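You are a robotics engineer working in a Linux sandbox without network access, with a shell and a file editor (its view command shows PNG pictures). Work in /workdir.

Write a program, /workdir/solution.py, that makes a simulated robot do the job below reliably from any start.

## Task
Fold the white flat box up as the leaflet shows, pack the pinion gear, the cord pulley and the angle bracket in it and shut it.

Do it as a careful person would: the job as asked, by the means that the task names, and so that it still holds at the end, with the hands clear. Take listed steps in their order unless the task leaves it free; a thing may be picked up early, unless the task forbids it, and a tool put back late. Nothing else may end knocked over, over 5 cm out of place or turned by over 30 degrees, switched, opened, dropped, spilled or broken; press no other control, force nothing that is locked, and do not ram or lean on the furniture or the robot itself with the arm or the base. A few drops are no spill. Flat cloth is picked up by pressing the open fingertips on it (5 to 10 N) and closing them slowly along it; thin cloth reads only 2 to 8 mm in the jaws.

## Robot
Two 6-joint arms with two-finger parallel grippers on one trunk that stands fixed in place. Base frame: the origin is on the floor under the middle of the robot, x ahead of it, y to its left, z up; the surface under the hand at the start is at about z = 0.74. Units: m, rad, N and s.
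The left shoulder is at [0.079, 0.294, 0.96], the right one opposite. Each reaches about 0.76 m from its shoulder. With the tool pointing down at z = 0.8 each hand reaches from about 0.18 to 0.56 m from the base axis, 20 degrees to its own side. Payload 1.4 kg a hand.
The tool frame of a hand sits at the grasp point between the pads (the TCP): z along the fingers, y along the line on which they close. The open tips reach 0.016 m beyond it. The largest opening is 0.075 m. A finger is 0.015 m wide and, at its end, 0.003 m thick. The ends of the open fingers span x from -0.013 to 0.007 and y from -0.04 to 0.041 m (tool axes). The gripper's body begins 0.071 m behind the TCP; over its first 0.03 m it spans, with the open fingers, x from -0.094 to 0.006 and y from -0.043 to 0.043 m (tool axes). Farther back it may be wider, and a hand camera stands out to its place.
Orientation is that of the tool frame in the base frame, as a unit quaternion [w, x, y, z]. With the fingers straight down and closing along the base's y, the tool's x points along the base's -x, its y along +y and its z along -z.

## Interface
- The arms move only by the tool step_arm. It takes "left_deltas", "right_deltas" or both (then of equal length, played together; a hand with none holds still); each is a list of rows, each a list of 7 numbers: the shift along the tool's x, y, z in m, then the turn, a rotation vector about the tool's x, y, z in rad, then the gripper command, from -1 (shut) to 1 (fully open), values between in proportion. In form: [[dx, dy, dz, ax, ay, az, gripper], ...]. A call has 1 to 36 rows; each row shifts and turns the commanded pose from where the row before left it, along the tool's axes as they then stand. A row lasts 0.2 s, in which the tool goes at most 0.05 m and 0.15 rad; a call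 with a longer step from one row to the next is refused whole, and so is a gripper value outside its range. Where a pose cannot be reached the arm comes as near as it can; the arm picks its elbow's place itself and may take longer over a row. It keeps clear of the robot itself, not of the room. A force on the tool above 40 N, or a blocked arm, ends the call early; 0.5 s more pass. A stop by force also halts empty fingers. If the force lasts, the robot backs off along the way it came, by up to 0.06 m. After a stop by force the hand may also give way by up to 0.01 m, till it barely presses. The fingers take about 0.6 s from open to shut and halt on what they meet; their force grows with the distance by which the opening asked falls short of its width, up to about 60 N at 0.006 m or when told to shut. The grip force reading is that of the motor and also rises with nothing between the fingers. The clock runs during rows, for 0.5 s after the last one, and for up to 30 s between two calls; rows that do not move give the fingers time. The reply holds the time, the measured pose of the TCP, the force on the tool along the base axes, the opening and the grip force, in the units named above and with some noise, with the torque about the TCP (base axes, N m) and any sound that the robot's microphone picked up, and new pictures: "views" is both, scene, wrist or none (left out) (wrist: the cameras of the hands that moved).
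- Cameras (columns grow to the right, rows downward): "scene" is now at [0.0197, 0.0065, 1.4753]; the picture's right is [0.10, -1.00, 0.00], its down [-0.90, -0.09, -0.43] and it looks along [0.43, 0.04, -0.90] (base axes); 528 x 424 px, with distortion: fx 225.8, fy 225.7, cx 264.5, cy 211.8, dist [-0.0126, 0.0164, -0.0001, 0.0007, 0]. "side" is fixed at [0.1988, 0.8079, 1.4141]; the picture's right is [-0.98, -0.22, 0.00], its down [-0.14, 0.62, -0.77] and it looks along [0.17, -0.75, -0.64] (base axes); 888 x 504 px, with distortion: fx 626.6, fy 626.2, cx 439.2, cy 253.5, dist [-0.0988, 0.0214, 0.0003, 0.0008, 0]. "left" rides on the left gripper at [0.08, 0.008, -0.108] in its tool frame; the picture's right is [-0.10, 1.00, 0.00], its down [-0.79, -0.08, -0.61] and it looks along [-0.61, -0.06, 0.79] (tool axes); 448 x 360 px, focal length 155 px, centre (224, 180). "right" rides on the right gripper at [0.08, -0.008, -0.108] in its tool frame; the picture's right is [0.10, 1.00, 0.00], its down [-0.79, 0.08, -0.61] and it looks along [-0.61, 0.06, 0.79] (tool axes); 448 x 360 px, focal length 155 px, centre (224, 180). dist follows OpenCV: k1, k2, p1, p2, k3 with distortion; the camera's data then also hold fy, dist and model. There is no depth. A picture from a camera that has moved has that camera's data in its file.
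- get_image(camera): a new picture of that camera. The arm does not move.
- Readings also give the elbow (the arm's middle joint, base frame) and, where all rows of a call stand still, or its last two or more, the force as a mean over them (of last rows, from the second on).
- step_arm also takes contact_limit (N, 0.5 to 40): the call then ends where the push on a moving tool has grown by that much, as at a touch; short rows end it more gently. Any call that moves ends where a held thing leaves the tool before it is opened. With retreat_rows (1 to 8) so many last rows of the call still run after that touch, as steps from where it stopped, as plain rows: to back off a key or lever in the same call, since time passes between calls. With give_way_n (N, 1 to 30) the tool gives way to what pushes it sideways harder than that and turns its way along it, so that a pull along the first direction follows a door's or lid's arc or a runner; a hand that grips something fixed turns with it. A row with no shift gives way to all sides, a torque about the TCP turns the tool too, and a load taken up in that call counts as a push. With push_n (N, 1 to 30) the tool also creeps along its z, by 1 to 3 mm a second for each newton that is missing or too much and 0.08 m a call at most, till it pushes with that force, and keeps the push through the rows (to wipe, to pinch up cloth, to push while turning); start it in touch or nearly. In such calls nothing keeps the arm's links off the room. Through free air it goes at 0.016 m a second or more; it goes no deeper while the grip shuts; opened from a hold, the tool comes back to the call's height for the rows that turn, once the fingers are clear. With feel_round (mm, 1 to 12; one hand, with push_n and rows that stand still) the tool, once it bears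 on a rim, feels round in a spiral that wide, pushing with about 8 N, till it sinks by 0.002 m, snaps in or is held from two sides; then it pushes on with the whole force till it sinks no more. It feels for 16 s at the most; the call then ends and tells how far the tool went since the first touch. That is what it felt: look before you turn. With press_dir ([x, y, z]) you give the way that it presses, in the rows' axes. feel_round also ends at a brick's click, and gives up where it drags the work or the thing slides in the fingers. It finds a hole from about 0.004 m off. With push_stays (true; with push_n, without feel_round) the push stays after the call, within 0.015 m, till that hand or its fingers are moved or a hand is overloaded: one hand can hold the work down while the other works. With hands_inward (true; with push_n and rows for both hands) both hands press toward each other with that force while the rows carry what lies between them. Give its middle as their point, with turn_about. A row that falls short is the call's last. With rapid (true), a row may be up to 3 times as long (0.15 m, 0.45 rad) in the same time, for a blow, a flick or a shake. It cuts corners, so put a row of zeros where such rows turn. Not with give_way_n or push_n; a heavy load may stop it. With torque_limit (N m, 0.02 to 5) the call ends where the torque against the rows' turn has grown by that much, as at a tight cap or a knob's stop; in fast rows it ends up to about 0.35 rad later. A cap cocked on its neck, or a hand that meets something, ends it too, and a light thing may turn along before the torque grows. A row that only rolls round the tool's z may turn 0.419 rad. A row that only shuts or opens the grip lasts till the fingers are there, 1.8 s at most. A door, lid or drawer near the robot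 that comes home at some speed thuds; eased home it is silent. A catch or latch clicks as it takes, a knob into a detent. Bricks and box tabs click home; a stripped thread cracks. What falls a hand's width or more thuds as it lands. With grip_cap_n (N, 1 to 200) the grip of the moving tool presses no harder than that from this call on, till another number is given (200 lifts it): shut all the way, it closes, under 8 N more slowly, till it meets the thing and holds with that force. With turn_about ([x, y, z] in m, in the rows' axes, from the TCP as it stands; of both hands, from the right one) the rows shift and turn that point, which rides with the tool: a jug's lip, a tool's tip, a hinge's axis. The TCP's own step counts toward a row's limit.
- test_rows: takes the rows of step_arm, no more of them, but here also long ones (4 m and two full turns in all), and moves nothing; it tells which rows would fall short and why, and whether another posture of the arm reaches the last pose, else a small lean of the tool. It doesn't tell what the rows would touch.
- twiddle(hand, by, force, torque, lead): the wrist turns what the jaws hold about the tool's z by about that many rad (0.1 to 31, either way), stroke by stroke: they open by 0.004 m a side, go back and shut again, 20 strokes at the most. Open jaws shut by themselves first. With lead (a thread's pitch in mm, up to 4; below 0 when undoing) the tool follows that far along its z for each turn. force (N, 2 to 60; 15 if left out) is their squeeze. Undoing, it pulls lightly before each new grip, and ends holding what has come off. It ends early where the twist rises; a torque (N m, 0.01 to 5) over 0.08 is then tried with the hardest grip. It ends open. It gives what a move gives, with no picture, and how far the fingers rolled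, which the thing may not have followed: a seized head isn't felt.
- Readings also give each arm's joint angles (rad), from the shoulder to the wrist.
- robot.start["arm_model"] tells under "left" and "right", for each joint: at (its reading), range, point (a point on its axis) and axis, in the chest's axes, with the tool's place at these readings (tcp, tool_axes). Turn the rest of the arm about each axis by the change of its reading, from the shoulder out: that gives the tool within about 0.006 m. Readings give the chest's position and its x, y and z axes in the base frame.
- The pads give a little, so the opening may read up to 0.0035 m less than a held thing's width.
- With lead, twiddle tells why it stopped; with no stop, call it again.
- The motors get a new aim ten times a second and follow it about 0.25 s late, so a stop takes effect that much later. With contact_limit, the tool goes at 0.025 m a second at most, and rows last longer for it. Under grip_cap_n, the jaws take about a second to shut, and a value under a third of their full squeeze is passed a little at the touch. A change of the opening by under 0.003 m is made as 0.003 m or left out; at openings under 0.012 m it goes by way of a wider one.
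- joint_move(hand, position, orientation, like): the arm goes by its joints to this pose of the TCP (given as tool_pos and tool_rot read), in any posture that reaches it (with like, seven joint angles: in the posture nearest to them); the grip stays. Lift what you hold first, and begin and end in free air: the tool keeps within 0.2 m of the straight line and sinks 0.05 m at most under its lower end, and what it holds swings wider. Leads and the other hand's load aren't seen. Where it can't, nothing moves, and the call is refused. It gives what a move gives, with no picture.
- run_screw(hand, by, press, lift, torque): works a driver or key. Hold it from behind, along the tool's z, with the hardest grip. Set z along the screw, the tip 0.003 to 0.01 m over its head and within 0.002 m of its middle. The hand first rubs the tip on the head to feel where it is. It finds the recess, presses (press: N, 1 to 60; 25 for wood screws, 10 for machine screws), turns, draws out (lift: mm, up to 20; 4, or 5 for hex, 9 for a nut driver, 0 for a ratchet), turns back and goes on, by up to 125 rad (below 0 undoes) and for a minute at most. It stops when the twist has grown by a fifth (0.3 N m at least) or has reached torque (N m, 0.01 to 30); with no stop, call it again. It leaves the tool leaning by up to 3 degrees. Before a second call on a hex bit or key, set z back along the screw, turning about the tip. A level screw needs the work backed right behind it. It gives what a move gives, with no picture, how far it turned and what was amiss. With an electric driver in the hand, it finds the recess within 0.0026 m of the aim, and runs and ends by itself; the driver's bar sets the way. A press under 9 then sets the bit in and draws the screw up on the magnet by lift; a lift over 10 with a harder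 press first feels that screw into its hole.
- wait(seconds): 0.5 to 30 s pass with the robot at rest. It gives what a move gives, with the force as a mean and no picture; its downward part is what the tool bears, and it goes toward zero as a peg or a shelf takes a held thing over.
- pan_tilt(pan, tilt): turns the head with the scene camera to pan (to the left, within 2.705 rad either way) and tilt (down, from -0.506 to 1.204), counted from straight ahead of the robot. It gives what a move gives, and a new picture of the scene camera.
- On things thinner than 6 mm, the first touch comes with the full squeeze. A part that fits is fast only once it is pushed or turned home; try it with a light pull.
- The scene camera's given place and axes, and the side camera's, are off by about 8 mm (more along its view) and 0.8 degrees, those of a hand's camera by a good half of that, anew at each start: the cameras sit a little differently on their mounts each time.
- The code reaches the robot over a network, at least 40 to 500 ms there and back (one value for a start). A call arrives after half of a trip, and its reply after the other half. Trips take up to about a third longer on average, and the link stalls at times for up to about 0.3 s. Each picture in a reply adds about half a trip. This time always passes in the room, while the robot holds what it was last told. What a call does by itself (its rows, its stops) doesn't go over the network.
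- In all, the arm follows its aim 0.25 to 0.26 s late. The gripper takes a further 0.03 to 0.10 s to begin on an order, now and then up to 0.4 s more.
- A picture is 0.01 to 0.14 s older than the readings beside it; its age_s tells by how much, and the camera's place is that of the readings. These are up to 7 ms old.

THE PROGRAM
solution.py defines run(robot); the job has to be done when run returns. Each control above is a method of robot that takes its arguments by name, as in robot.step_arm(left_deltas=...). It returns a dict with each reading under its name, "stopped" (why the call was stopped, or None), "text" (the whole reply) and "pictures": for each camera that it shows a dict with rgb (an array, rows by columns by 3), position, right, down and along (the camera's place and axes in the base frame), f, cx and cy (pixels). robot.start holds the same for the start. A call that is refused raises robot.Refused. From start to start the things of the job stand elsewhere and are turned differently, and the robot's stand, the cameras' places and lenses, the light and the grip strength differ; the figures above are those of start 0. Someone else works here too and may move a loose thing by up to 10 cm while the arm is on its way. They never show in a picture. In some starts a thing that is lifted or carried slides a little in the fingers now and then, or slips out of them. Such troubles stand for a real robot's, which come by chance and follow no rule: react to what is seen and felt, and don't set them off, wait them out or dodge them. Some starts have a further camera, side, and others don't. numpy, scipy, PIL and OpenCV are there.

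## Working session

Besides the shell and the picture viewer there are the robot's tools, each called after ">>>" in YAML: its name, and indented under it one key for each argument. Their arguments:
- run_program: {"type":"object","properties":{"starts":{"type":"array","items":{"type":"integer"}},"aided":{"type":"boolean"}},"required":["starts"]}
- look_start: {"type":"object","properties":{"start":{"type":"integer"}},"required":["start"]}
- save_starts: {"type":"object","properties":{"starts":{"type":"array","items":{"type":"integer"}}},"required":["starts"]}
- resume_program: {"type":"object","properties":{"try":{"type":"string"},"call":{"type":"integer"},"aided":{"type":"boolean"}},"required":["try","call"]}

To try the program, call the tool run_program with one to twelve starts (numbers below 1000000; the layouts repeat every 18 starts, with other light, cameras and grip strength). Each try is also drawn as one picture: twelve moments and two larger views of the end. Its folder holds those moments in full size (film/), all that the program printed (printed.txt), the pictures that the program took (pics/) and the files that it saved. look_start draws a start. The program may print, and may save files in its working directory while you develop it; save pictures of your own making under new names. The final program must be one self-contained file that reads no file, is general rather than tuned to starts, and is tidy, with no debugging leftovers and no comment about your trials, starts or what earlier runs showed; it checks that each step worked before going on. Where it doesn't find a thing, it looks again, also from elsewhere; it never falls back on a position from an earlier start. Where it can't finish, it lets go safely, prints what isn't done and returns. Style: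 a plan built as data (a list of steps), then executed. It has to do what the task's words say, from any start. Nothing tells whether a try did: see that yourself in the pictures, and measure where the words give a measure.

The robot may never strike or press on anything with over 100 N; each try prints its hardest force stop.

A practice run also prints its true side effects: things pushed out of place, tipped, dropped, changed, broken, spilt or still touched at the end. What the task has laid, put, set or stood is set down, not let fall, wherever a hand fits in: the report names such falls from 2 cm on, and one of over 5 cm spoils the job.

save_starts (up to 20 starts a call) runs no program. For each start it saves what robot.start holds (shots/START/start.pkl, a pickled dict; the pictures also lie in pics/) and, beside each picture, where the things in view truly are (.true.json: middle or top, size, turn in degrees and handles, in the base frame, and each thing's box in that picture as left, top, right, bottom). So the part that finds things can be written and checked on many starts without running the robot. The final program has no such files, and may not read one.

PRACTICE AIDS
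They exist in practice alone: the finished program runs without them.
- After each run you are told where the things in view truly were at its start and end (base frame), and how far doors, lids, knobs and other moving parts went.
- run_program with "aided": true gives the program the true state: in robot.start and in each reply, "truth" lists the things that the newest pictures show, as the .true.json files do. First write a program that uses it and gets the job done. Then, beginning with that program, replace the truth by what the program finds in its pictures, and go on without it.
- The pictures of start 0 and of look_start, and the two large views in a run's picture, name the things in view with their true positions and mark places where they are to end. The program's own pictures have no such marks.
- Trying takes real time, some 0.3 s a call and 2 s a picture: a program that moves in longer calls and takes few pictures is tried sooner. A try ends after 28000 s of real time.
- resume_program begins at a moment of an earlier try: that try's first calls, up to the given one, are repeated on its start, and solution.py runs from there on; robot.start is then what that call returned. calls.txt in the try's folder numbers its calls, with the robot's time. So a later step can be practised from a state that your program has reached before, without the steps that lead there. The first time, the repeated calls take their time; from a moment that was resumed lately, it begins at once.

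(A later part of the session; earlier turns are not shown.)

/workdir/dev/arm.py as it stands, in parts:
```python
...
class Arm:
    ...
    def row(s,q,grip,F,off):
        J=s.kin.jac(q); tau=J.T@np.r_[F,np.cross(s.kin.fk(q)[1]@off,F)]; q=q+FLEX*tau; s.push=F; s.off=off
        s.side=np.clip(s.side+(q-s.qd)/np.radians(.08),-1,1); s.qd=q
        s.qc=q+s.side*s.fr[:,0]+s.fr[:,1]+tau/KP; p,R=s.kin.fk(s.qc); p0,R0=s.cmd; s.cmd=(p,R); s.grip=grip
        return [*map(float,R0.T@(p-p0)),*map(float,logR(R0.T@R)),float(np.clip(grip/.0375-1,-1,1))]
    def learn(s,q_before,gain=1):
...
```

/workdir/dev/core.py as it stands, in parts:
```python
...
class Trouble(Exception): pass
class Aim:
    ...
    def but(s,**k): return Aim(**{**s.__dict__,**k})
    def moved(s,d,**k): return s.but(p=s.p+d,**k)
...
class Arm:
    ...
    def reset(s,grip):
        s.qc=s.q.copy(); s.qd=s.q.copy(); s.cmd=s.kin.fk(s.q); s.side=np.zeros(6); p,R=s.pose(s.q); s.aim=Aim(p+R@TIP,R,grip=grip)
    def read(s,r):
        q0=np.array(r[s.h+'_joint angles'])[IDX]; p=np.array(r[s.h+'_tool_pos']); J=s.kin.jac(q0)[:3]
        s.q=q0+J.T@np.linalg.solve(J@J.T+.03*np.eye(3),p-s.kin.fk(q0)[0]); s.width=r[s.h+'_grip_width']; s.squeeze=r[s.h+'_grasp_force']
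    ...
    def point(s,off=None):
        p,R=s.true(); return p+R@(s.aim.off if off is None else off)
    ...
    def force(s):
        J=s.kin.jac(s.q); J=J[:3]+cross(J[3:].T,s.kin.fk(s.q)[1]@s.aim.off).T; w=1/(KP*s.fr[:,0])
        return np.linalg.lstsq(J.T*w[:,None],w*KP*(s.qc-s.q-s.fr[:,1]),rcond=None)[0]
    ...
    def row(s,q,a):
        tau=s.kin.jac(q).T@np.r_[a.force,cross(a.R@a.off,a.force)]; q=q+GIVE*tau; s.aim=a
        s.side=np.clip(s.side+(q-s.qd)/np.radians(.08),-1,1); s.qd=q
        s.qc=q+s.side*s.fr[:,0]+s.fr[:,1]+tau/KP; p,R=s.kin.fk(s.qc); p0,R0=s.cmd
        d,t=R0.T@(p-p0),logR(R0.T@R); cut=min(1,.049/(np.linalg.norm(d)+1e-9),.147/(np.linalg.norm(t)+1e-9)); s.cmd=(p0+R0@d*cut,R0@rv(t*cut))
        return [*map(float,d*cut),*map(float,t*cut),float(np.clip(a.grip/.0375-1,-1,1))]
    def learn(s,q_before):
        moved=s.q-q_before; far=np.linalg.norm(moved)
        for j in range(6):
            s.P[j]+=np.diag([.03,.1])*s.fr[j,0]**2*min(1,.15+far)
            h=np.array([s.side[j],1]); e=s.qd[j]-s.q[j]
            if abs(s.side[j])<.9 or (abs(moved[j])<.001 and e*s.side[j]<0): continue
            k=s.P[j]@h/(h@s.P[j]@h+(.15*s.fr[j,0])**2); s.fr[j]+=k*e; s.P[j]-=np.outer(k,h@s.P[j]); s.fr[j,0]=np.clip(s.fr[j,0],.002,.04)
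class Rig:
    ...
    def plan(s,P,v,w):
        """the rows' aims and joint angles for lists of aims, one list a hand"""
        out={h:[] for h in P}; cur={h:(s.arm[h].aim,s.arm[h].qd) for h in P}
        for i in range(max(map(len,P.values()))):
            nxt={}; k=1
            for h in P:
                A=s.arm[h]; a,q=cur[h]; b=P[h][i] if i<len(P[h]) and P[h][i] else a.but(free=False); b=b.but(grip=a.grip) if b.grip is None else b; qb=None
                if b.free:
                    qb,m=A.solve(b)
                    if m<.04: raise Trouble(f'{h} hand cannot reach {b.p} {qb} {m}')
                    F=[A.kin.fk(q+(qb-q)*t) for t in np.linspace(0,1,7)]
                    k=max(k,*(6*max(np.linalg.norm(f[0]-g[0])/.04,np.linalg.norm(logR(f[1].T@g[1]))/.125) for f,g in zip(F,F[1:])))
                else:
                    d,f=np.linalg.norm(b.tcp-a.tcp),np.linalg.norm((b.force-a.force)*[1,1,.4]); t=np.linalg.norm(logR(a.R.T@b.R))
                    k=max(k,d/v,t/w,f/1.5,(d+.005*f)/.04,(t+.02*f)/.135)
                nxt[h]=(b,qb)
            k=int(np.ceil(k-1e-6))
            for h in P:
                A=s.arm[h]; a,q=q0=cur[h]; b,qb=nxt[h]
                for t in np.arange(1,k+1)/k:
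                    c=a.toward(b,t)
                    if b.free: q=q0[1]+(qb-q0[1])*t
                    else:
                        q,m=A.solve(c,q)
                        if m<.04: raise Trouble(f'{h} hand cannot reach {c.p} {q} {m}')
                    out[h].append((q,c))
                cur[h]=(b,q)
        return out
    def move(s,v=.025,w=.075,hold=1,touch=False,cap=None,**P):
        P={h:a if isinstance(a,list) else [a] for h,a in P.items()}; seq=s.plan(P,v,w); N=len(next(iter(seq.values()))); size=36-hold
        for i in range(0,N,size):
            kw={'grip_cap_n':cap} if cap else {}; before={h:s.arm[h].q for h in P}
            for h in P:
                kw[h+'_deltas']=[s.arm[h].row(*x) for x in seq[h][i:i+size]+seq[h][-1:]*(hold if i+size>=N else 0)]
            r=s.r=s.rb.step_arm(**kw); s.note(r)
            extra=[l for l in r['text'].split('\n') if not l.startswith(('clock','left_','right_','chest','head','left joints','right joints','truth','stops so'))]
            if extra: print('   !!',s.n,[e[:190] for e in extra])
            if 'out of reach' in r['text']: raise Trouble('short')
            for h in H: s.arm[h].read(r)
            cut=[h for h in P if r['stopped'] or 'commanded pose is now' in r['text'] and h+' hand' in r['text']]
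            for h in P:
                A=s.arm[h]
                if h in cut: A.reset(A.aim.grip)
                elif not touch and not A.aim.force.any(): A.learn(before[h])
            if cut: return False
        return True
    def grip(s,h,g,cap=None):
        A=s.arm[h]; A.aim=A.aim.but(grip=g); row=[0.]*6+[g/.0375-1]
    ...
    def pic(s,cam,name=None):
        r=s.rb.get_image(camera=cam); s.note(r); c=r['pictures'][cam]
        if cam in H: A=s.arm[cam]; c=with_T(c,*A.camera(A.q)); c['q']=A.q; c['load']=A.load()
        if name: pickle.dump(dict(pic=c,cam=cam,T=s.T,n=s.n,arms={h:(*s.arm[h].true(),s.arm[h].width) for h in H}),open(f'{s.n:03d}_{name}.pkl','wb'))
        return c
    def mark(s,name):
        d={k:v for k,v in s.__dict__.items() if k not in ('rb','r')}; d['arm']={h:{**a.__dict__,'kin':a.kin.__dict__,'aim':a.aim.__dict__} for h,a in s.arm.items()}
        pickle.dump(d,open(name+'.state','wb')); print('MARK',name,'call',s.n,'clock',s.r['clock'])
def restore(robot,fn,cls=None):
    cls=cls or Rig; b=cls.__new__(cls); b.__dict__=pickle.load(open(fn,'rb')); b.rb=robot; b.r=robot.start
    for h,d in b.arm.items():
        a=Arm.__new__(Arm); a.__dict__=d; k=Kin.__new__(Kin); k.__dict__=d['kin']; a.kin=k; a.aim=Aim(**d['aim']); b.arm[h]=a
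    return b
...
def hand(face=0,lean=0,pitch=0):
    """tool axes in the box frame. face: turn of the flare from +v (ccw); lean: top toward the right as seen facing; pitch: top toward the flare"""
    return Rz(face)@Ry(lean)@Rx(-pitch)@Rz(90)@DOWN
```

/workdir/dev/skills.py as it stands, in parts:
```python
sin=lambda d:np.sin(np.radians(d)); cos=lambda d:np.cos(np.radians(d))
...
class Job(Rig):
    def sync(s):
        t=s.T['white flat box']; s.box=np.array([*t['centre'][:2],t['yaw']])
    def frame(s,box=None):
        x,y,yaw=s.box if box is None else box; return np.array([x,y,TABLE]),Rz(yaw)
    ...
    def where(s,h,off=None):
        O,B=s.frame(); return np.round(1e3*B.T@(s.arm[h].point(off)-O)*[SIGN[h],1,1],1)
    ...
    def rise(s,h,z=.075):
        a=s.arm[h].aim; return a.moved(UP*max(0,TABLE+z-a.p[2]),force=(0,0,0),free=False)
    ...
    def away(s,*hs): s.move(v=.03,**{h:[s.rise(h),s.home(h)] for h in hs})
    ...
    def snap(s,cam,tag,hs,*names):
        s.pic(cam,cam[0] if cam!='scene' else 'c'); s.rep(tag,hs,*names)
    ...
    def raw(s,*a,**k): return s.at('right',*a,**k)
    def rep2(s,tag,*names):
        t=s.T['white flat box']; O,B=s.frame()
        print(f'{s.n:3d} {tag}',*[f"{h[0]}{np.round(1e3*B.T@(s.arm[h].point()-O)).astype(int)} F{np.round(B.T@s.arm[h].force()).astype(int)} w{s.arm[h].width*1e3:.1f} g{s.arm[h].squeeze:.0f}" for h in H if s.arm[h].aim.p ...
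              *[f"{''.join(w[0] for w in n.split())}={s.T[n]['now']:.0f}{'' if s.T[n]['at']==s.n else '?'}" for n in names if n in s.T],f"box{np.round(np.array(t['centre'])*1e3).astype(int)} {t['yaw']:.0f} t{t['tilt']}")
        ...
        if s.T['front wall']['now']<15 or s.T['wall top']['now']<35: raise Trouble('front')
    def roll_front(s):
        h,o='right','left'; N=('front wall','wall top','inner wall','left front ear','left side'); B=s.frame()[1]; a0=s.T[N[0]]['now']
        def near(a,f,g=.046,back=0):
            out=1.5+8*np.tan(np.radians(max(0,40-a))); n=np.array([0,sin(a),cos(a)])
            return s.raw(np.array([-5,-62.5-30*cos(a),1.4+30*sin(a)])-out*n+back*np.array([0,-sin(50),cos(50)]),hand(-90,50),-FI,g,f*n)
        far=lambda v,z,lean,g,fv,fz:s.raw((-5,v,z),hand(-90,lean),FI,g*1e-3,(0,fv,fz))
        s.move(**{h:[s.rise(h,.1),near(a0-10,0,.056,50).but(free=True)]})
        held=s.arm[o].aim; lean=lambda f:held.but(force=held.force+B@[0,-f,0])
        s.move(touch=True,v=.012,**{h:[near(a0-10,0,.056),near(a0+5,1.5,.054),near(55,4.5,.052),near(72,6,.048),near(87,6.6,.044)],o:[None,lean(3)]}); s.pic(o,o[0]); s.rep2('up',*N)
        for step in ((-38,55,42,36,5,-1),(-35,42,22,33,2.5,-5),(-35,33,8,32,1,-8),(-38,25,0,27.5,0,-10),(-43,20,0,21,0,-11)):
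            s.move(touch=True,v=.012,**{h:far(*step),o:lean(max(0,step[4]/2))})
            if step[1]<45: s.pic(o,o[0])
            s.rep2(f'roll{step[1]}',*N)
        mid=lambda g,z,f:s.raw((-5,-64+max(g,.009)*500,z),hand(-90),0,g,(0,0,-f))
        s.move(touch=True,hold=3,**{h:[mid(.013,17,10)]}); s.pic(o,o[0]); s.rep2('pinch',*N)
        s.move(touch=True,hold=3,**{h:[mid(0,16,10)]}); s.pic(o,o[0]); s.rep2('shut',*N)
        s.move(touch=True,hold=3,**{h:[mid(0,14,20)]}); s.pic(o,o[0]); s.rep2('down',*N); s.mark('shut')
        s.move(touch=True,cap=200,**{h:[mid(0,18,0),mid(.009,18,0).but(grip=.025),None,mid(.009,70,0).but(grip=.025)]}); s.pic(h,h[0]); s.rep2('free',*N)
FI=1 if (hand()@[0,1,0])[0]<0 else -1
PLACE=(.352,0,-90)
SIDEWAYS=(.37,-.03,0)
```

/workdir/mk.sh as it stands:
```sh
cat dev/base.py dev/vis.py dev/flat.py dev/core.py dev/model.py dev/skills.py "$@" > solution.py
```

```bash
cd /workdir && python3 - <<'E'
s=open('dev/skills.py').read()
i=s.index("    def roll_front(s):"); j=s.index("FI=1 if")
new='''    def roll_front(s):
        h,o='right','left'; N=('front wall','wall top','inner wall','left front ear','left side'); B=s.frame()[1]; a0=s.T[N[0]]['now']
        n=lambda a:np.array([0,sin(a),cos(a)])
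        def near(a,f,g=.064,back=0,lean=50,r=32):
            out=1.5+8*np.tan(np.radians(max(0,40-a)))
            return s.raw(np.array([-5,-62.5-r*cos(a),1.4+r*sin(a)])-out*n(a)+back*np.array([0,-sin(50),cos(50)]),hand(-90,lean),-FI,g,f*n(a))
        far=lambda v,z,lean,g,fv,fz:s.raw((-5,v,z),hand(-90,lean),FI,g*1e-3,(0,fv,fz))
        s.move(**{h:[s.rise(h,.1),near(a0-10,0,back=50).but(free=True)]})
        held=s.arm[o].aim; lean=lambda f:held.but(force=held.force+B@[0,-f,0]); k=1
        for part in (((a0-10,0),(a0+5,1.5),(45,4.2),(58,5.5)),((74,6.4),(88,6.8))):
            way=[near(a,k*f) for a,f in part]; s.move(touch=True,v=.012,**{h:way,o:[lean(.4*f*sin(a)) for a,f in part]}); s.pic(o,o[0]); s.rep2(f'up{part[-1][0]} k{k:.2f}',*N)
            k*=1+np.clip(150*(way[-1].p-s.arm[h].point())@B@n(part[-1][0])/part[-1][1],-.2,.2)
        s.move(touch=True,v=.012,**{h:[near(90,6.8*k),near(90,6.8*k,.04)]}); s.pic(o,o[0]); s.rep2(f'narrow k{k:.2f}',*N); s.mark('up')
        for step in ((-39,53,42,34,5.5,-2),(-34,42,22,33,4,-6),(-34,33,8,32,2,-8),(-38,25,0,27.5,0,-10),(-43,20,0,21,0,-11)):
            if not s.move(touch=True,v=.012,**{h:far(*step)}): raise Trouble('cut')
            s.pic(o,o[0]); s.rep2(f'roll{step[1]}',*N)
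        mid=lambda g,z,f:s.raw((-5,-64+max(g,.009)*500,z),hand(-90),0,g,(0,0,-f))
        s.move(touch=True,hold=3,**{h:[mid(.013,17,10)]}); s.pic(o,o[0]); s.rep2('pinch',*N)
        s.move(touch=True,hold=3,**{h:[mid(0,16,10)]}); s.pic(o,o[0]); s.rep2('shut',*N)
        s.move(touch=True,hold=3,**{h:[mid(0,14,20)]}); s.pic(o,o[0]); s.rep2('down',*N); s.mark('shut')
        s.move(touch=True,cap=200,**{h:[mid(0,18,0),mid(.009,18,0).but(grip=.025),None,mid(.009,70,0).but(grip=.025)]}); s.pic(h,h[0]); s.rep2('free',*N)
'''
open('dev/skills.py','w').write(s[:i]+new+s[j:])
E
cat > tmp/e2.py <<'E'
def run(robot):
    s=restore(robot,'/workdir/runs/033_start5/raised.state',Job); s.sync()
    s.roll_front(); s.away('right'); s.away('left'); s.snap('scene','front',(),'left side','right side'); s.mark('front')
E
sh mk.sh tmp/e2.py && cat tmp/fake.py && python3 tmp/fake.py 5 2>&1 | tail -30
```

```text
# kinematic stand-in for the robot: checks reach and catches typos before a real try
import sys; sys.path.insert(0,'/workdir/tmp'); import geo
import sys,json,glob,pickle,numpy as np,os
src=open('/workdir/solution.py').read(); G={'__name__':'sol'}; exec(src,G)
s=int(sys.argv[1]) if len(sys.argv)>1 else 7
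class Fake:
    class Refused(Exception): pass
    def __init__(f):
        f.start=pickle.load(open(f'/workdir/shots/{s}/start.pkl','rb')); f.start['truth']=[t for p in glob.glob(f'/workdir/shots/{s}/pics/*.true.json') for t in json.load(open(p))['things']]
        f.kin={h:G['Kin'](f.start['arm_model'][h]) for h in G['H']}; f.q={h:f.kin[h].at for h in f.kin}; f.c={h:f.kin[h].fk(f.q[h]) for h in f.kin}; f.t=0
    def step_arm(f,**k):
        r=dict(f.start,text='',stopped=None,truth=None); f.t+=.7+.2*max(len(k.get(h+'_deltas',[])) for h in f.kin)
        for h in f.kin:
            for row in k.get(h+'_deltas',[]):
                assert np.linalg.norm(row[:3])<=.05 and np.linalg.norm(row[3:6])<=.15,row
                p,R=f.c[h]; f.c[h]=(p+R@row[:3],R@G['rv'](row[3:6])); f.q[h]=f.kin[h].ik(*f.c[h],f.q[h],lim=False)[0]
            r[h+'_joint angles']=np.insert(f.q[h],2,0); r[h+'_tool_pos']=f.kin[h].fk(f.q[h])[0]
        return r
    def wait(f,seconds): return f.step_arm(left_deltas=[])
    def get_image(f,camera): return dict(f.start,truth=None,pictures={camera:f.start['pictures']['scene']})
os.makedirs('/workdir/tmp/fk',exist_ok=True); os.chdir('/workdir/tmp/fk')
G['fit_cam']=lambda *a:dict(n=99); G['calibrate']=lambda *a:0; G['Arm'].learn=G['Arm'].touched=lambda *a:None; G['Rig'].settle=lambda *a,**k:None; G['print']=lambda *a,**k:print(*a) if a[0]=='to' else None
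J=G['Job']; d0=J.drag
def drag(j,goal): d0(j,goal); j.T['white flat box'].update(centre=[*goal[:2],.741],yaw=goal[2])
J.drag=drag; l0=J.lift_side
def lift(j,h): l0(j,h); j.T.setdefault(h+' side',dict(at=0))['now']=15
ss=J.stand_side
def stand(j,h,*a): ss(j,h,*a); j.T[h+' side']['now']=87
J.stand_side=stand; J.lift_side=lift; rf=J.raise_front
def raisef(j,*a): j.T['front wall']['now']=30; j.T['wall top']['now']=60; rf(j,*a)
J.raise_front=raisef; tb=J.turn_box
def turn(j,goal): tb(j,goal); j.T['white flat box'].update(centre=[*goal[:2],.741],yaw=goal[2]); j.sync()
J.turn_box=turn
Rig=G['Rig']; pl=Rig.plan
def plan(j,P,v,w):
    out=pl(j,P,v,w); m=[9,9,9,9]
    for i in range(len(next(iter(out.values())))):
        W=[]; C=[]
        for h in G['H']:
            A=j.arm[h]; q,a=out[h][i] if h in out else (A.qd,A.aim); W.append(geo.world(*A.pose(q),a.grip)); C.append(geo.world(*A.pose(q+A.kin.jac(q).T@np.r_[a.force,G['cross'](a.R@a.off,a.force)]/G['KP']),a.grip))
        m=np.minimum(m,[geo.gap(*W),min(map(geo.plat,W)),min(w[60:,2].min() for w in W)-.74,min(geo.gap(*C),geo.gap(C[0],W[1]),geo.gap(W[0],C[1]))])
    if m[0]<.045 or m[3]<.035 or m[1]<.035 or m[2]<.012: print('tight at call',j.n+1,'hands/platform/table/commanded',np.round(m*1e3),sys._getframe(2).f_code.co_name,sys._getframe(2).f_lineno)
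    return out
Rig.plan=plan
fk=Fake(); r0=G["restore"]
def rs(rb,*a):
    b=r0(rb,*a)
    for h in G["H"]: fk.q[h]=b.arm[h].qc; fk.c[h]=b.arm[h].cmd
    return b
G["restore"]=rs
G['LEAST']=0; G["run"](fk); print('fake ok',round(fk.t),'s')
fake ok 30 s
```

>>> resume_program:
  try: "033_start5"
  call: 126
  aided: true

```text
start 5: the program ran to its end; ended at 315 s after 28 calls; force stops 0; side effects: none; picture: runs/034_start5/film.png
truly, at the start (base frame, m): white flat box middle [0.326, -0.022, 0.741], turned -68.0 degrees; pinion gear middle [0.318, 0.199, 0.751], turned 121.0 degrees; white flat box inside top [0.327, -0.022, 0.743], turned -68.0 degrees; cord pulley middle [0.202, -0.224, 0.75], turned 76.0 degrees; angle bracket middle [0.3, -0.235, 0.751], turned 76.0 degrees; white flat box left side middle [0.286, 0.075, 0.741], turned to 0.0 degrees (shut 90.0, open 0.0); white flat box left back ear middle [0.361, 0.105, 0.741], turned to 0.0 degrees (shut 90.0, open 0.0); white flat box right front ear middle [0.289, -0.15, 0.741], turned to 0.0 degrees (shut 90.0, open 0.0); white flat box back wall middle [0.401, 0.008, 0.741], turned to -0.0 degrees (shut 90.0, open 0.0); white flat box left front ear middle [0.21, 0.044, 0.741], turned to 0.0 degrees (shut 90.0, open 0.0); white flat box left lid wing middle [0.438, 0.126, 0.741], turned to 0.0 degrees (shut 90.0, open 0.0); white flat box right side middle [0.365, -0.12, 0.741], turned to 0.0 degrees (shut 90.0, open 0.0); white flat box lid middle [0.472, 0.037, 0.741], turned to -0.0 degrees (shut 90.0, open 0.0); white flat box front wall middle [0.25, -0.053, 0.741], turned to -0.0 degrees (shut 90.0, open 0.0); white flat box wall top middle [0.23, -0.061,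 0.741], turned to -0.0 degrees (shut 90.0, open 0.0); white flat box right back ear middle [0.44, -0.089, 0.741], turned to 0.0 degrees (shut 90.0, open 0.0)
truly, at the end (base frame, m): white flat box middle [0.368, -0.009, 0.741], turned -2.0 degrees; pinion gear middle [0.332, 0.37, 0.751], turned 121.0 degrees; white flat box inside top [0.368, -0.007, 0.743], turned -2.0 degrees; cord pulley middle [0.202, -0.224, 0.75], turned 76.0 degrees; angle bracket middle [0.3, -0.235, 0.751], turned 76.0 degrees; white flat box lid flap middle [0.376, 0.22, 0.742], turned to 0.1 degrees (shut 90.0, open 0.0); white flat box left lid wing middle [0.278, 0.154, 0.742], turned to 0.2 degrees (shut 90.0, open 0.0); white flat box inner wall middle [0.366, -0.086, 0.794], turned to 1.5 degrees (shut 90.0, open 0.0); white flat box lid middle [0.374, 0.148, 0.742], turned to -0.0 degrees (shut 90.0, open 0.0); white flat box wall top middle [0.366, -0.094, 0.774], turned to 58.3 degrees (shut 90.0, open 0.0); white flat box front wall middle [0.366, -0.083, 0.756], turned to 50.8 degrees (shut 90.0, open 0.0); white flat box left front ear middle [0.302, -0.068, 0.761], turned to 84.1 degrees (shut 90.0, open 0.0); white flat box left back ear middle [0.304, 0.058, 0.761], turned to 75.3 degrees (shut 90.0, open 0.0); white flat box right lid wing middle [0.469, 0.148, 0.742], turned to 0.1 degrees (shut 90.0, open 0.0); white flat box right front ear middle [0.432, -0.073, 0.762], turned to 83.0 degrees (shut 90.0, open 0.0); white flat box back wall middle [0.371, 0.072, 0.742], turned to 0.0 degrees (shut 90.0, open 0.0)
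truly, parts that move: white flat box left side turns from 90 (shut) to 0 (open) degrees: 0 at the start, 0 to 90.9 on the way, 87 at the end; white flat box left back ear turns from 90 (shut) to 0 (open) degrees: 0 at the start, 0 to 75.4 on the way, 75.3 at the end; white flat box right front ear turns from 90 (shut) to 0 (open) degrees: 0 at the start, 0 to 102.4 on the way, 83 at the end; white flat box back wall turns from 90 (shut) to 0 (open) degrees: -0 at the start, -0 to 1.2 on the way, 0 at the end; white flat box left front ear turns from 90 (shut) to 0 (open) degrees: 0 at the start, 0 to 102.3 on the way, 84.1 at the end; white flat box left lid wing turns from 90 (shut) to 0 (open) degrees: 0 at the start, 0 to 0.2 on the way, 0.2 at the end; white flat box right side turns from 90 (shut) to 0 (open) degrees: 0 at the start, 0 to 90.1 on the way, 85.7 at the end; white flat box lid turns from 90 (shut) to 0 (open) degrees: -0 at the start, -0 to 0.4 on the way, -0 at the end
129 up58 k1.00 l[-13  33   3] F[  1  -1 -18] w0.0 g41 r[ -6 -78  28] F[0 4 2] w64.4 g2 fw=63 wt=56 iw=1 lfe=83 ls=81 box[370 -14 742] -2 t0
131 up88 k0.93 l[-13  33   3] F[  1  -2 -18] w0.0 g41 r[ -5 -62  33] F[0 6 0] w64.4 g2 fw=92 wt=52 iw=1 lfe=99 ls=81 box[370 -14 741] -2 t0
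133 narrow k0.87 l[-13  34   3] F[  1  -2 -18] w0.0 g42 r[ -4 -56  43] F[0 4 0] w39.6 g0 fw=90 wt=52 iw=1 lfe=96 ls=81 box[371 -13 741] -2 t0
MARK up call 133 clock 292.1
135 roll53 l[-13  34   3] F[  1  -2 -18] w0.0 g41 r[ -4 -28  68] F[ 0  4 -4] w33.8 g0 fw=92 wt=61 iw=1 lfe=100 ls=82 box[371 -13 741] -2 t0
137 roll42 l[-13  34   3] F[  1  -2 -18] w0.0 g41 r[ -4 -20  57] F[  1   4 -10] w33.5 g0 fw=92 wt=70 iw=1 lfe=102 ls=84 box[371 -13 741] -2 t0
139 roll33 l[-13  34   3] F[  1  -2 -18] w0.0 g42 r[ -4 -18  47] F[  1   1 -13] w33.5 g0 fw=91 wt=83 iw=1 lfe=102 ls=87 box[371 -13 741] -2 t0
141 roll25 l[-13  34   3] F[  1  -2 -18] w0.0 g41 r[ -3 -30  40] F[  1   0 -17] w26.3 g0 fw=81 wt=99 iw=2 lfe=89 ls=90 box[371 -13 741] -2 t0
143 roll20 l[-13  34   3] F[  1  -2 -18] w0.0 g42 r[ -2 -36  39] F[  1   0 -20] w21.2 g0 fw=81 wt=99 iw=2 lfe=89 ls=90 box[371 -13 741] -2 t0
145 pinch l[-13  34   3] F[  1  -2 -18] w0.0 g42 r[ -3 -51  39] F[  1   1 -21] w13.0 g0 fw=81 wt=99 iw=2 lfe=89 ls=90 box[371 -14 741] -2 t0
147 shut l[-13  34   3] F[  1  -2 -18] w0.0 g41 r[ -4 -58  39] F[  1   1 -20] w0.0 g41 fw=80 wt=99 iw=2 lfe=89 ls=90 box[371 -14 741] -2 t0
149 down l[-12  34   3] F[  1  -2 -18] w0.0 g41 r[ -7 -59  34] F[  1   1 -32] w0.0 g41 fw=80 wt=100 iw=2 lfe=89 ls=90 box[371 -14 741] -2 t0
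MARK shut call 149 clock 304.9
151 free l[-13  34   3] F[  1  -2 -18] w0.0 g41 r[ -5 -60  69] F[0 0 2] w24.8 g0 fw=51 wt=58 iw=2 lfe=84 ls=87 box[371 -14 741] -2 t0
154 front left side=87? right side=86? box[368  -9 741] -2 t0
MARK front call 154 clock 314.5
```

```bash
cd /workdir && python3 dev/sheet.py 034_start5 l 4 400 70
```

```text
(no output)
```

View /workdir/tmp/a.png

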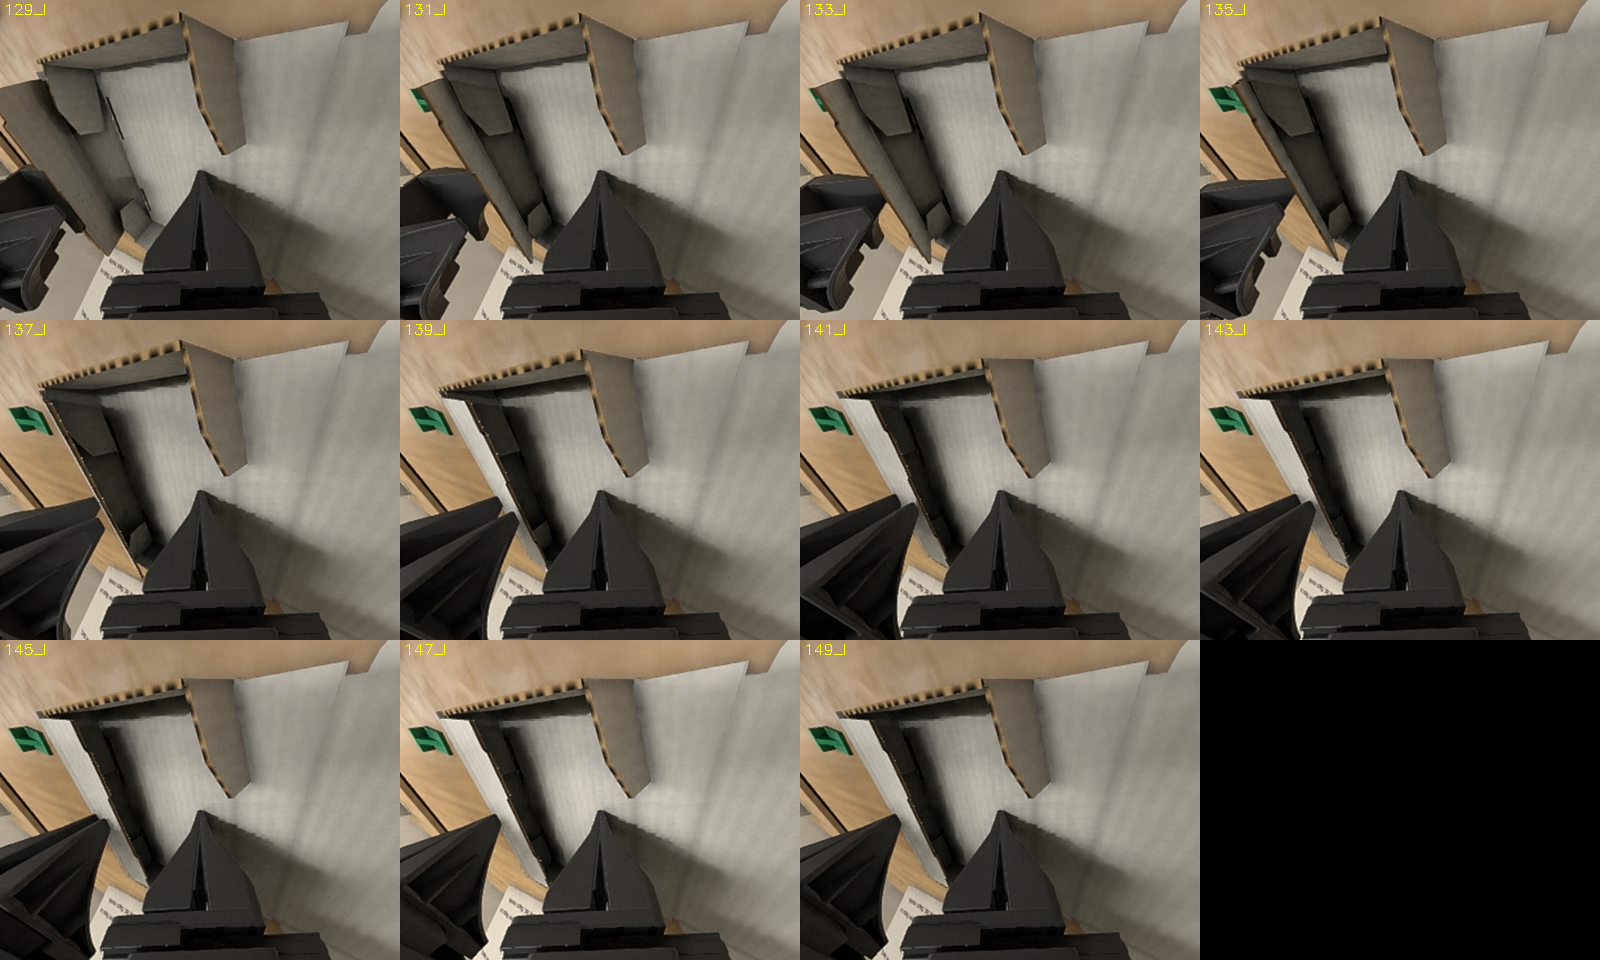

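```bash
cd /workdir && python3 - <<'E'
s=open('dev/core.py').read()
s=s.replace("k=max(k,d/v,t/w,f/1.5,(d+.005*f)/.04,(t+.02*f)/.135)","k=max(k,d/v,t/w,f/1.5,(d+.005*f)/.04,(t+.02*f)/.135,abs(b.grip-a.grip)/.004*(a.off[1]*b.off[1]>0<b.grip<a.grip))")
s=s.replace("""q=q+GIVE*tau; s.aim=a
""","""q=q+GIVE*tau; grip=s.aim.grip if a.off[1]*s.aim.off[1]>0<a.grip<s.aim.grip else a.grip; s.aim=a
""").replace("float(np.clip(a.grip/.0375-1,-1,1))]","float(np.clip(grip/.0375-1,-1,1))]")
open('dev/core.py','w').write(s)
s=open('dev/skills.py').read()
i=s.index("        s.move(touch=True,v=.012,**{h:[near(90,6.8*k)"); j=s.index("        mid=lambda g,z,f")
new='''        s.mark('up')
        for step in ((28,50,44,6.5*k,0),(28,35,38,6,-4),(28,20,34,4.5,-6.5),(28,6,32,3,-7.5),(24,0,27.5,1.5,-9),(19,0,21,0,-10)):
            z,tilt,g,fv,fz=step
            if not s.move(touch=True,v=.012,**{h:s.raw((-5,-63.5,z),hand(-90,tilt),-FI,g*1e-3,(0,fv,fz))}): raise Trouble('cut')
            s.pic(o,o[0]); s.rep2(f'roll{step}',*N)
'''
s=s[:i]+new+s[j:]
s=s.replace("((74,6.4),(88,6.8))):\n            way=[near(a,k*f) for a,f in part]","((74,6.6),(88,7))):\n            way=[near(a,k*f,r=min(32,39-a/8)) for a,f in part]")
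open('dev/skills.py','w').write(s)
E
sh mk.sh tmp/e2.py && python3 tmp/fake.py 5 2>&1 | tail -30
```

```text
fake ok 31 s
```

>>> resume_program:
  try: "033_start5"
  call: 126
  aided: true

```text
start 5: the program ran to its end; ended at 316 s after 28 calls; force stops 0; side effects: none; picture: runs/035_start5/film.png
truly, at the start (base frame, m): white flat box middle [0.326, -0.022, 0.741], turned -68.0 degrees; pinion gear middle [0.318, 0.199, 0.751], turned 121.0 degrees; white flat box inside top [0.327, -0.022, 0.743], turned -68.0 degrees; cord pulley middle [0.202, -0.224, 0.75], turned 76.0 degrees; angle bracket middle [0.3, -0.235, 0.751], turned 76.0 degrees; white flat box left side middle [0.286, 0.075, 0.741], turned to 0.0 degrees (shut 90.0, open 0.0); white flat box left back ear middle [0.361, 0.105, 0.741], turned to 0.0 degrees (shut 90.0, open 0.0); white flat box right front ear middle [0.289, -0.15, 0.741], turned to 0.0 degrees (shut 90.0, open 0.0); white flat box back wall middle [0.401, 0.008, 0.741], turned to -0.0 degrees (shut 90.0, open 0.0); white flat box left front ear middle [0.21, 0.044, 0.741], turned to 0.0 degrees (shut 90.0, open 0.0); white flat box left lid wing middle [0.438, 0.126, 0.741], turned to 0.0 degrees (shut 90.0, open 0.0); white flat box right side middle [0.365, -0.12, 0.741], turned to 0.0 degrees (shut 90.0, open 0.0); white flat box lid middle [0.472, 0.037, 0.741], turned to -0.0 degrees (shut 90.0, open 0.0); white flat box front wall middle [0.25, -0.053, 0.741], turned to -0.0 degrees (shut 90.0, open 0.0); white flat box wall top middle [0.23, -0.061, 0.741], turned to -0.0 degrees (shut 90.0, open 0.0); white flat box right back ear middle [0.44, -0.089, 0.741], turned to 0.0 degrees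 (shut 90.0, open 0.0)
truly, at the end (base frame, m): white flat box middle [0.369, -0.01, 0.741], turned -2.0 degrees; pinion gear middle [0.332, 0.37, 0.751], turned 121.0 degrees; white flat box inside top [0.369, -0.008, 0.743], turned -2.0 degrees; cord pulley middle [0.202, -0.224, 0.75], turned 76.0 degrees; angle bracket middle [0.3, -0.235, 0.751], turned 76.0 degrees; white flat box lid flap middle [0.377, 0.219, 0.742], turned to 0.1 degrees (shut 90.0, open 0.0); white flat box left lid wing middle [0.279, 0.153, 0.742], turned to 0.2 degrees (shut 90.0, open 0.0); white flat box wall top middle [0.366, -0.094, 0.774], turned to 56.5 degrees (shut 90.0, open 0.0); white flat box lid middle [0.374, 0.148, 0.742], turned to -0.0 degrees (shut 90.0, open 0.0); white flat box inner wall middle [0.366, -0.075, 0.78], turned to 62.3 degrees (shut 90.0, open 0.0); white flat box front wall middle [0.366, -0.084, 0.756], turned to 52.5 degrees (shut 90.0, open 0.0); white flat box left front ear middle [0.302, -0.069, 0.761], turned to 84.4 degrees (shut 90.0, open 0.0); white flat box left back ear middle [0.304, 0.057, 0.761], turned to 75.3 degrees (shut 90.0, open 0.0); white flat box right lid wing middle [0.47, 0.147, 0.742], turned to 0.1 degrees (shut 90.0, open 0.0); white flat box back wall middle [0.372, 0.072, 0.742], turned to 0.0 degrees (shut 90.0, open 0.0); white flat box right back ear middle [0.438, 0.053, 0.761], turned to 74.0 degrees (shut 90.0, open 0.0)
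truly, parts that move: white flat box left side turns from 90 (shut) to 0 (open) degrees: 0 at the start, 0 to 90.2 on the way, 87 at the end; white flat box left back ear turns from 90 (shut) to 0 (open) degrees: 0 at the start, 0 to 75.3 on the way, 75.3 at the end; white flat box right front ear turns from 90 (shut) to 0 (open) degrees: 0 at the start, 0 to 104.3 on the way, 83.4 at the end; white flat box back wall turns from 90 (shut) to 0 (open) degrees: -0 at the start, -0 to 0.6 on the way, 0 at the end; white flat box left front ear turns from 90 (shut) to 0 (open) degrees: 0 at the start, 0 to 104.2 on the way, 84.4 at the end; white flat box left lid wing turns from 90 (shut) to 0 (open) degrees: 0 at the start, 0 to 0.2 on the way, 0.2 at the end; white flat box right side turns from 90 (shut) to 0 (open) degrees: 0 at the start, 0 to 90.2 on the way, 85.7 at the end; white flat box lid turns from 90 (shut) to 0 (open) degrees: -0 at the start, -0.1 to -0 on the way, -0 at the end
129 up58 k1.00 l[-13  34   3] F[  1  -1 -19] w0.0 g41 r[ -5 -78  29] F[0 4 3] w64.4 g2 fw=62 wt=56 iw=1 lfe=83 ls=81 box[370 -14 742] -2 t1
131 up88 k0.92 l[-13  33   3] F[  1  -2 -18] w0.0 g41 r[ -6 -62  32] F[ 0  7 -1] w64.4 g2 fw=91 wt=52 iw=1 lfe=98 ls=81 box[370 -14 741] -2 t0
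MARK up call 131 clock 290.8
133 roll(28, 50, 44, np.float64(5.6109225298874685), 0) l[-13  34   3] F[  1  -2 -18] w0.0 g41 r[ -5 -62  29] F[0 5 0] w43.9 g2 fw=92 wt=52 iw=1 lfe=99 ls=81 box[370 -14 741] -2 t0
135 roll(28, 35, 38, 6, -4) l[-13  34   3] F[  1  -2 -18] w0.0 g42 r[ -5 -61  29] F[ 0  7 -7] w38.5 g1 fw=92 wt=61 iw=4 lfe=103 ls=81 box[370 -14 741] -2 t0
137 roll(28, 20, 34, 4.5, -6.5) l[-13  34   3] F[  1  -2 -18] w0.0 g41 r[ -6 -61  32] F[  0   6 -13] w35.3 g0 fw=92 wt=64 iw=16 lfe=104 ls=82 box[370 -14 741] -2 t0
139 roll(28, 6, 32, 3, -7.5) l[-13  34   3] F[  1  -2 -18] w0.0 g41 r[ -6 -61  34] F[  0   4 -14] w32.8 g4 fw=92 wt=60 iw=36 lfe=103 ls=82 box[370 -14 741] -2 t0
141 roll(24, 0, 27.5, 1.5, -9) l[-13  34   3] F[  1  -2 -18] w0.0 g41 r[ -6 -61  34] F[  0   2 -16] w29.2 g10 fw=92 wt=55 iw=53 lfe=100 ls=83 box[370 -14 741] -2 t0
143 roll(19, 0, 21, 0, -10) l[-13  34   3] F[  1  -2 -18] w0.0 g42 r[ -5 -64  14] F[  0   0 -11] w21.2 g3 fw=90 wt=98 iw=56 lfe=91 ls=90 box[370 -14 741] -2 t0
145 pinch l[-13  34   3] F[  1  -2 -18] w0.0 g41 r[ -5 -54  13] F[  0  -1 -10] w17.6 g31 fw=90 wt=85 iw=76 lfe=90 ls=89 box[370 -14 741] -2 t0
147 shut l[-13  34   3] F[  1  -2 -18] w0.0 g42 r[ -6 -58  13] F[  0   0 -11] w8.6 g38 fw=90 wt=70 iw=110 lfe=90 ls=89 box[370 -14 741] -2 t0
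149 down l[-13  33   3] F[  1  -2 -18] w0.0 g42 r[ -6 -58  13] F[  0   0 -23] w8.6 g38 fw=90 wt=70 iw=110 lfe=90 ls=89 box[370 -14 741] -2 t0
MARK shut call 149 clock 305.8
151 free l[-13  34   3] F[  1  -2 -18] w0.0 g41 r[ -4 -57  71] F[0 0 1] w24.5 g0 fw=52 wt=56 iw=62 lfe=84 ls=87 box[371 -14 741] -2 t0
154 front left side=87? right side=86? box[369 -10 741] -2 t0
MARK front call 154 clock 315.4
```

```bash
cd /workdir && python3 - <<'E'
s=open('dev/skills.py').read()
i=s.index("        s.mark('up')"); j=s.index("FI=1 if")
new='''        step=lambda z,tilt,g,fv,fz:s.raw((-5,-63.5,z),hand(-90,tilt),-FI,g*1e-3,(0,fv,fz))
        way=[step(28,50,44,6.5*k,0),step(28,35,38,6,-4),step(28,20,34,4.5,-6.5),step(26,6,32,3,-7.5),step(23,0,27.5,1.5,-9),step(21,0,22,0,-10)]
        if not s.move(touch=True,v=.012,**{h:way}): raise Trouble('cut')
        s.pic(o,o[0]); s.rep2('rolled',*N)
        for f in (13,16,19):
            if s.where(h)[2]>24: s.move(touch=True,**{h:step(21,0,21,0,-f)}); s.rep2(f'more {f}',*N)
        s.mark('rolled'); s.lock_front()
    def lock_front(s):
        h,o='right','left'; N=('front wall','wall top','inner wall','left front ear','left side'); B=s.frame()[1]; L=40.4-s.where(h)[2]; held=s.arm[o].aim
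        s.move(**{o:[held.but(force=(0,0,0)),held.moved(B@[0,.03,.05],force=(0,0,0)),held.moved(B@[0,.09,.05],force=(0,0,0))]})
        def pry(t,gap):
            g=(gap+L*sin(t))/cos(t)*1e-3
            return s.raw((-5,-64,40.4),hand(-90,-t),grip=g,force=(0,0,-8),off=TIP+[0,-FI*g/2,-L*1e-3])
        for t,gap in ((8,16),(15,11),(20,8),(24,5)):
            s.move(touch=True,hold=2,**{h:pry(t,gap)}); s.pic(o,o[0]); s.rep2(f'pry{t}',*N)
        s.mark('pried'); a=pry(12,22).but(force=(0,0,0))
        s.move(touch=True,**{h:[a,None,a.moved(.05*UP)]}); s.pic(h,h[0]); s.rep2('free',*N)
'''
s=s[:i]+new+s[j:]
open('dev/skills.py','w').write(s)
E
sh mk.sh tmp/e2.py && python3 tmp/fake.py 5 2>&1 | tail -30
```

```text
fake ok 29 s
```

>>> resume_program:
  try: "033_start5"
  call: 126
  aided: true

```text
start 5: the program ran to its end; ended at 317 s after 23 calls; force stops 0; side effects: none; picture: runs/036_start5/film.png
truly, at the start (base frame, m): white flat box middle [0.326, -0.022, 0.741], turned -68.0 degrees; pinion gear middle [0.318, 0.199, 0.751], turned 121.0 degrees; white flat box inside top [0.327, -0.022, 0.743], turned -68.0 degrees; cord pulley middle [0.202, -0.224, 0.75], turned 76.0 degrees; angle bracket middle [0.3, -0.235, 0.751], turned 76.0 degrees; white flat box left side middle [0.286, 0.075, 0.741], turned to 0.0 degrees (shut 90.0, open 0.0); white flat box left back ear middle [0.361, 0.105, 0.741], turned to 0.0 degrees (shut 90.0, open 0.0); white flat box right front ear middle [0.289, -0.15, 0.741], turned to 0.0 degrees (shut 90.0, open 0.0); white flat box back wall middle [0.401, 0.008, 0.741], turned to -0.0 degrees (shut 90.0, open 0.0); white flat box left front ear middle [0.21, 0.044, 0.741], turned to 0.0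 degrees (shut 90.0, open 0.0); white flat box left lid wing middle [0.438, 0.126, 0.741], turned to 0.0 degrees (shut 90.0, open 0.0); white flat box right side middle [0.365, -0.12, 0.741], turned to 0.0 degrees (shut 90.0, open 0.0); white flat box lid middle [0.472, 0.037, 0.741], turned to -0.0 degrees (shut 90.0, open 0.0); white flat box front wall middle [0.25, -0.053, 0.741], turned to -0.0 degrees (shut 90.0, open 0.0); white flat box wall top middle [0.23, -0.061, 0.741], turned to -0.0 degrees (shut 90.0, open 0.0); white flat box right back ear middle [0.44, -0.089, 0.741], turned to 0.0 degrees (shut 90.0, open 0.0)
truly, at the end (base frame, m): white flat box middle [0.372, -0.008, 0.742], turned -3.0 degrees; pinion gear middle [0.332, 0.37, 0.751], turned 121.0 degrees; white flat box inside top [0.373, -0.006, 0.743], turned -3.0 degrees; cord pulley middle [0.202, -0.224, 0.75], turned 76.0 degrees; angle bracket middle [0.3, -0.235, 0.751], turned 76.0 degrees; white flat box lid flap middle [0.384, 0.221, 0.742], turned to 0.1 degrees (shut 90.0, open 0.0); white flat box left lid wing middle [0.285, 0.156, 0.742], turned to 0.2 degrees (shut 90.0, open 0.0); white flat box lid middle [0.38, 0.149, 0.742], turned to 0.0 degrees (shut 90.0, open 0.0); white flat box wall top middle [0.37, -0.067, 0.779], turned to 80.3 degrees (shut 90.0, open 0.0); white flat box left front ear middle [0.305, -0.064, 0.761], turned to 89.4 degrees (shut 90.0, open 0.0); white flat box front wall middle [0.369, -0.071, 0.76], turned to 89.3 degrees (shut 90.0, open 0.0); white flat box inner wall middle [0.37, -0.064, 0.761], turned to 98.4 degrees (shut 90.0, open 0.0); white flat box right lid wing middle [0.476, 0.147, 0.742], turned to 0.1 degrees (shut 90.0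, open 0.0); white flat box left back ear middle [0.309, 0.06, 0.76], turned to 75.2 degrees (shut 90.0, open 0.0); white flat box back wall middle [0.376, 0.073, 0.742], turned to -0.0 degrees (shut 90.0, open 0.0); white flat box left side middle [0.286, -0.004, 0.76], turned to 88.3 degrees (shut 90.0, open 0.0)
truly, parts that move: white flat box left side turns from 90 (shut) to 0 (open) degrees: 0 at the start, 0 to 88.3 on the way, 88.3 at the end; white flat box left back ear turns from 90 (shut) to 0 (open) degrees: 0 at the start, 0 to 75.3 on the way, 75.2 at the end; white flat box right front ear turns from 90 (shut) to 0 (open) degrees: 0 at the start, 0 to 99.8 on the way, 89.4 at the end; white flat box back wall turns from 90 (shut) to 0 (open) degrees: -0 at the start, -0 to 7.9 on the way, -0 at the end; white flat box left front ear turns from 90 (shut) to 0 (open) degrees: 0 at the start, 0 to 100.7 on the way, 89.4 at the end; white flat box left lid wing turns from 90 (shut) to 0 (open) degrees: 0 at the start, 0 to 0.2 on the way, 0.2 at the end; white flat box right side turns from 90 (shut) to 0 (open) degrees: 0 at the start, 0 to 88.3 on the way, 88.3 at the end; white flat box lid turns from 90 (shut) to 0 (open) degrees: -0 at the start, -0 to -0 on the way, 0 at the end
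129 up58 k1.00 l[-13  33   3] F[  1  -1 -18] w0.0 g41 r[ -6 -78  28] F[0 4 2] w64.4 g2 fw=63 wt=56 iw=1 lfe=83 ls=81 box[370 -14 742] -2 t0
131 up88 k0.93 l[-13  33   2] F[  1  -2 -18] w0.0 g42 r[ -7 -62  31] F[ 0  7 -2] w64.4 g2 fw=92 wt=52 iw=1 lfe=101 ls=81 box[370 -14 741] -2 t0
133 rolled l[-13  33   2] F[  1  -2 -18] w0.0 g41 r[ -4 -62  28] F[  0   0 -16] w23.8 g9 fw=90 wt=53 iw=78 lfe=94 ls=83 box[370 -14 741] -2 t0
134 more 13 l[-13  33   2] F[  1  -2 -18] w0.0 g42 r[ -4 -63  25] F[  0   0 -16] w21.2 g5 fw=90 wt=56 iw=86 lfe=93 ls=84 box[370 -14 741] -2 t0
   !! 135 ['stopped in row 1 (right hand): the held thing left the tool; the commanded pose is now the measured one']
135 more 16 l[-15  29   9] F[  1  -3 -21] w0.0 g41 r[ -6 -53  18] F[ 0  0 -1] w20.9 g4 fw=88 wt=67 iw=88 lfe=89 ls=86 box[370 -13 742] -2 t0
MARK rolled call 135 clock 298.4
   !! 137 ['stopped in row 5 (right hand): the held thing left the tool; the commanded pose is now the measured one']
138 pry8 l[  8 105  97] F[ 0 -2 -7] w0.0 g41 r[ -4 -54  10] F[ 0  0 -1] w19.8 g2 fw=88 wt=77 iw=92 lfe=89 ls=88 box[371 -10 741] -2 t0
   !! 139 ['stopped in row 5 (right hand): the held thing left the tool; the commanded pose is now the measured one']
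140 pry15 l[  7 105  97] F[ 0 -2 -7] w0.0 g42 r[ -2 -53  10] F[ 0  0 -1] w17.3 g5 fw=91 wt=70 iw=105 lfe=90 ls=88 box[373  -8 741] -2 t0
   !! 141 ['stopped in row 5 (right hand): the held thing left the tool; the commanded pose is now the measured one']
142 pry20 l[  7 105  97] F[ 0 -2 -7] w0.0 g41 r[ -2 -50  26] F[ 0  0 -1] w11.2 g35 fw=90 wt=70 iw=107 lfe=89 ls=88 box[373  -5 742] -2 t0
144 pry24 l[  7 105  97] F[ 0 -2 -7] w0.0 g41 r[  0 -52  38] F[ 0 -1 -8] w16.9 g14 fw=91 wt=75 iw=106 lfe=90 ls=88 box[373  -6 741] -2 t0
MARK pried call 144 clock 310.1
   !! 145 ['heard: click, click']
146 free l[  7 105  97] F[ 0 -2 -7] w0.0 g41 r[ -3 -66  72] F[0 0 7] w27.0 g0 fw=89 wt=80 iw=98 lfe=89 ls=88 box[372  -8 742] -3 t0
149 front left side=88 right side=88? box[372  -8 742] -3 t0
MARK front call 149 clock 317.3
```

```bash
cd /workdir && python3 - <<'E'
s=open('dev/core.py').read()
s=s.replace("""            cut=[h for h in P if r['stopped'] or 'commanded pose is now' in r['text'] and h+' hand' in r['text']]
            for h in P:
                A=s.arm[h]
                if h in cut: A.reset(A.aim.grip)
                elif not touch and not A.aim.force.any(): A.learn(before[h])
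            if cut: return False
        return True
""","""            s.clicks+=r['text'].count('click')
            if r['stopped'] or 'commanded pose is now' in r['text']:
                for A in s.arm.values(): A.reset(A.aim.grip)
                return False
            for h in P:
                if not touch and not s.arm[h].aim.force.any(): s.arm[h].learn(before[h])
        return True
    clicks=0
    def insist(s,**k):
        for i in range(6):
            if s.move(touch=True,**k): return
        raise Trouble('stops')
""")
open('dev/core.py','w').write(s)
s=open('dev/skills.py').read()
i=s.index("        way=[step(28,50,44"); j=s.index("FI=1 if")
new='''        way=[step(28,50,44,6.5*k,0),step(28,35,38,5.5,-4),step(27,20,34,3.5,-8),step(25,8,31,2,-11)]
        if not s.move(touch=True,v=.012,**{h:way}): raise Trouble('cut')
        s.pic(o,o[0]); s.rep2('rolled',*N)
        for f in (12,15,18,21,24):
            s.insist(v=.012,**{h:step(20,3,28,0,-f),o:held.but(free=False)}); s.rep2(f'slide {f}',*N)
            if s.where(h)[2]<23: break
        s.mark('rolled'); s.lock_front()
    def lock_front(s):
        h,o='right','left'; N=('front wall','wall top','inner wall','left front ear','left side'); B=s.frame()[1]; L=40.4-s.where(h)[2]; held=s.arm[o].aim
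        s.move(touch=True,**{h:s.arm[h].aim.but(p=s.arm[h].point(),force=(0,0,-10)),o:[held.but(force=(0,0,0)),held.moved(B@[0,.03,.05],force=(0,0,0)),held.moved(B@[0,.09,.05],force=(0,0,0))]})
        pry=lambda t,g:s.raw((-5,-64,40.4),hand(-90,-t),grip=g,force=(0,0,-10),off=TIP+[0,-FI*g/2,-L*1e-3])
        for t,gap in ((8,20),(17,12),(24,6)):
            s.insist(hold=2,**{h:pry(t,(gap+L*sin(t))/cos(t)*1e-3)}); s.pic(o,o[0]); s.rep2(f'pry{t} {(gap+L*sin(t))/cos(t):.1f}',*N)
        s.mark('pried'); a=pry(15,.03).but(force=(0,0,0))
        s.move(touch=True,**{h:[a,None,a.moved(.05*UP)]}); s.pic(h,h[0]); s.rep2('free',*N)
'''
s=s[:i]+new+s[j:]
open('dev/skills.py','w').write(s)
E
sh mk.sh tmp/e2.py && python3 tmp/fake.py 5 2>&1 | tail -30
```

```text
tight at call 140 hands/platform/table/commanded [ 90. 106.  10.  84.] insist 236
tight at call 142 hands/platform/table/commanded [ 99. 105.  12.  94.] lock_front 485
fake ok 28 s
```

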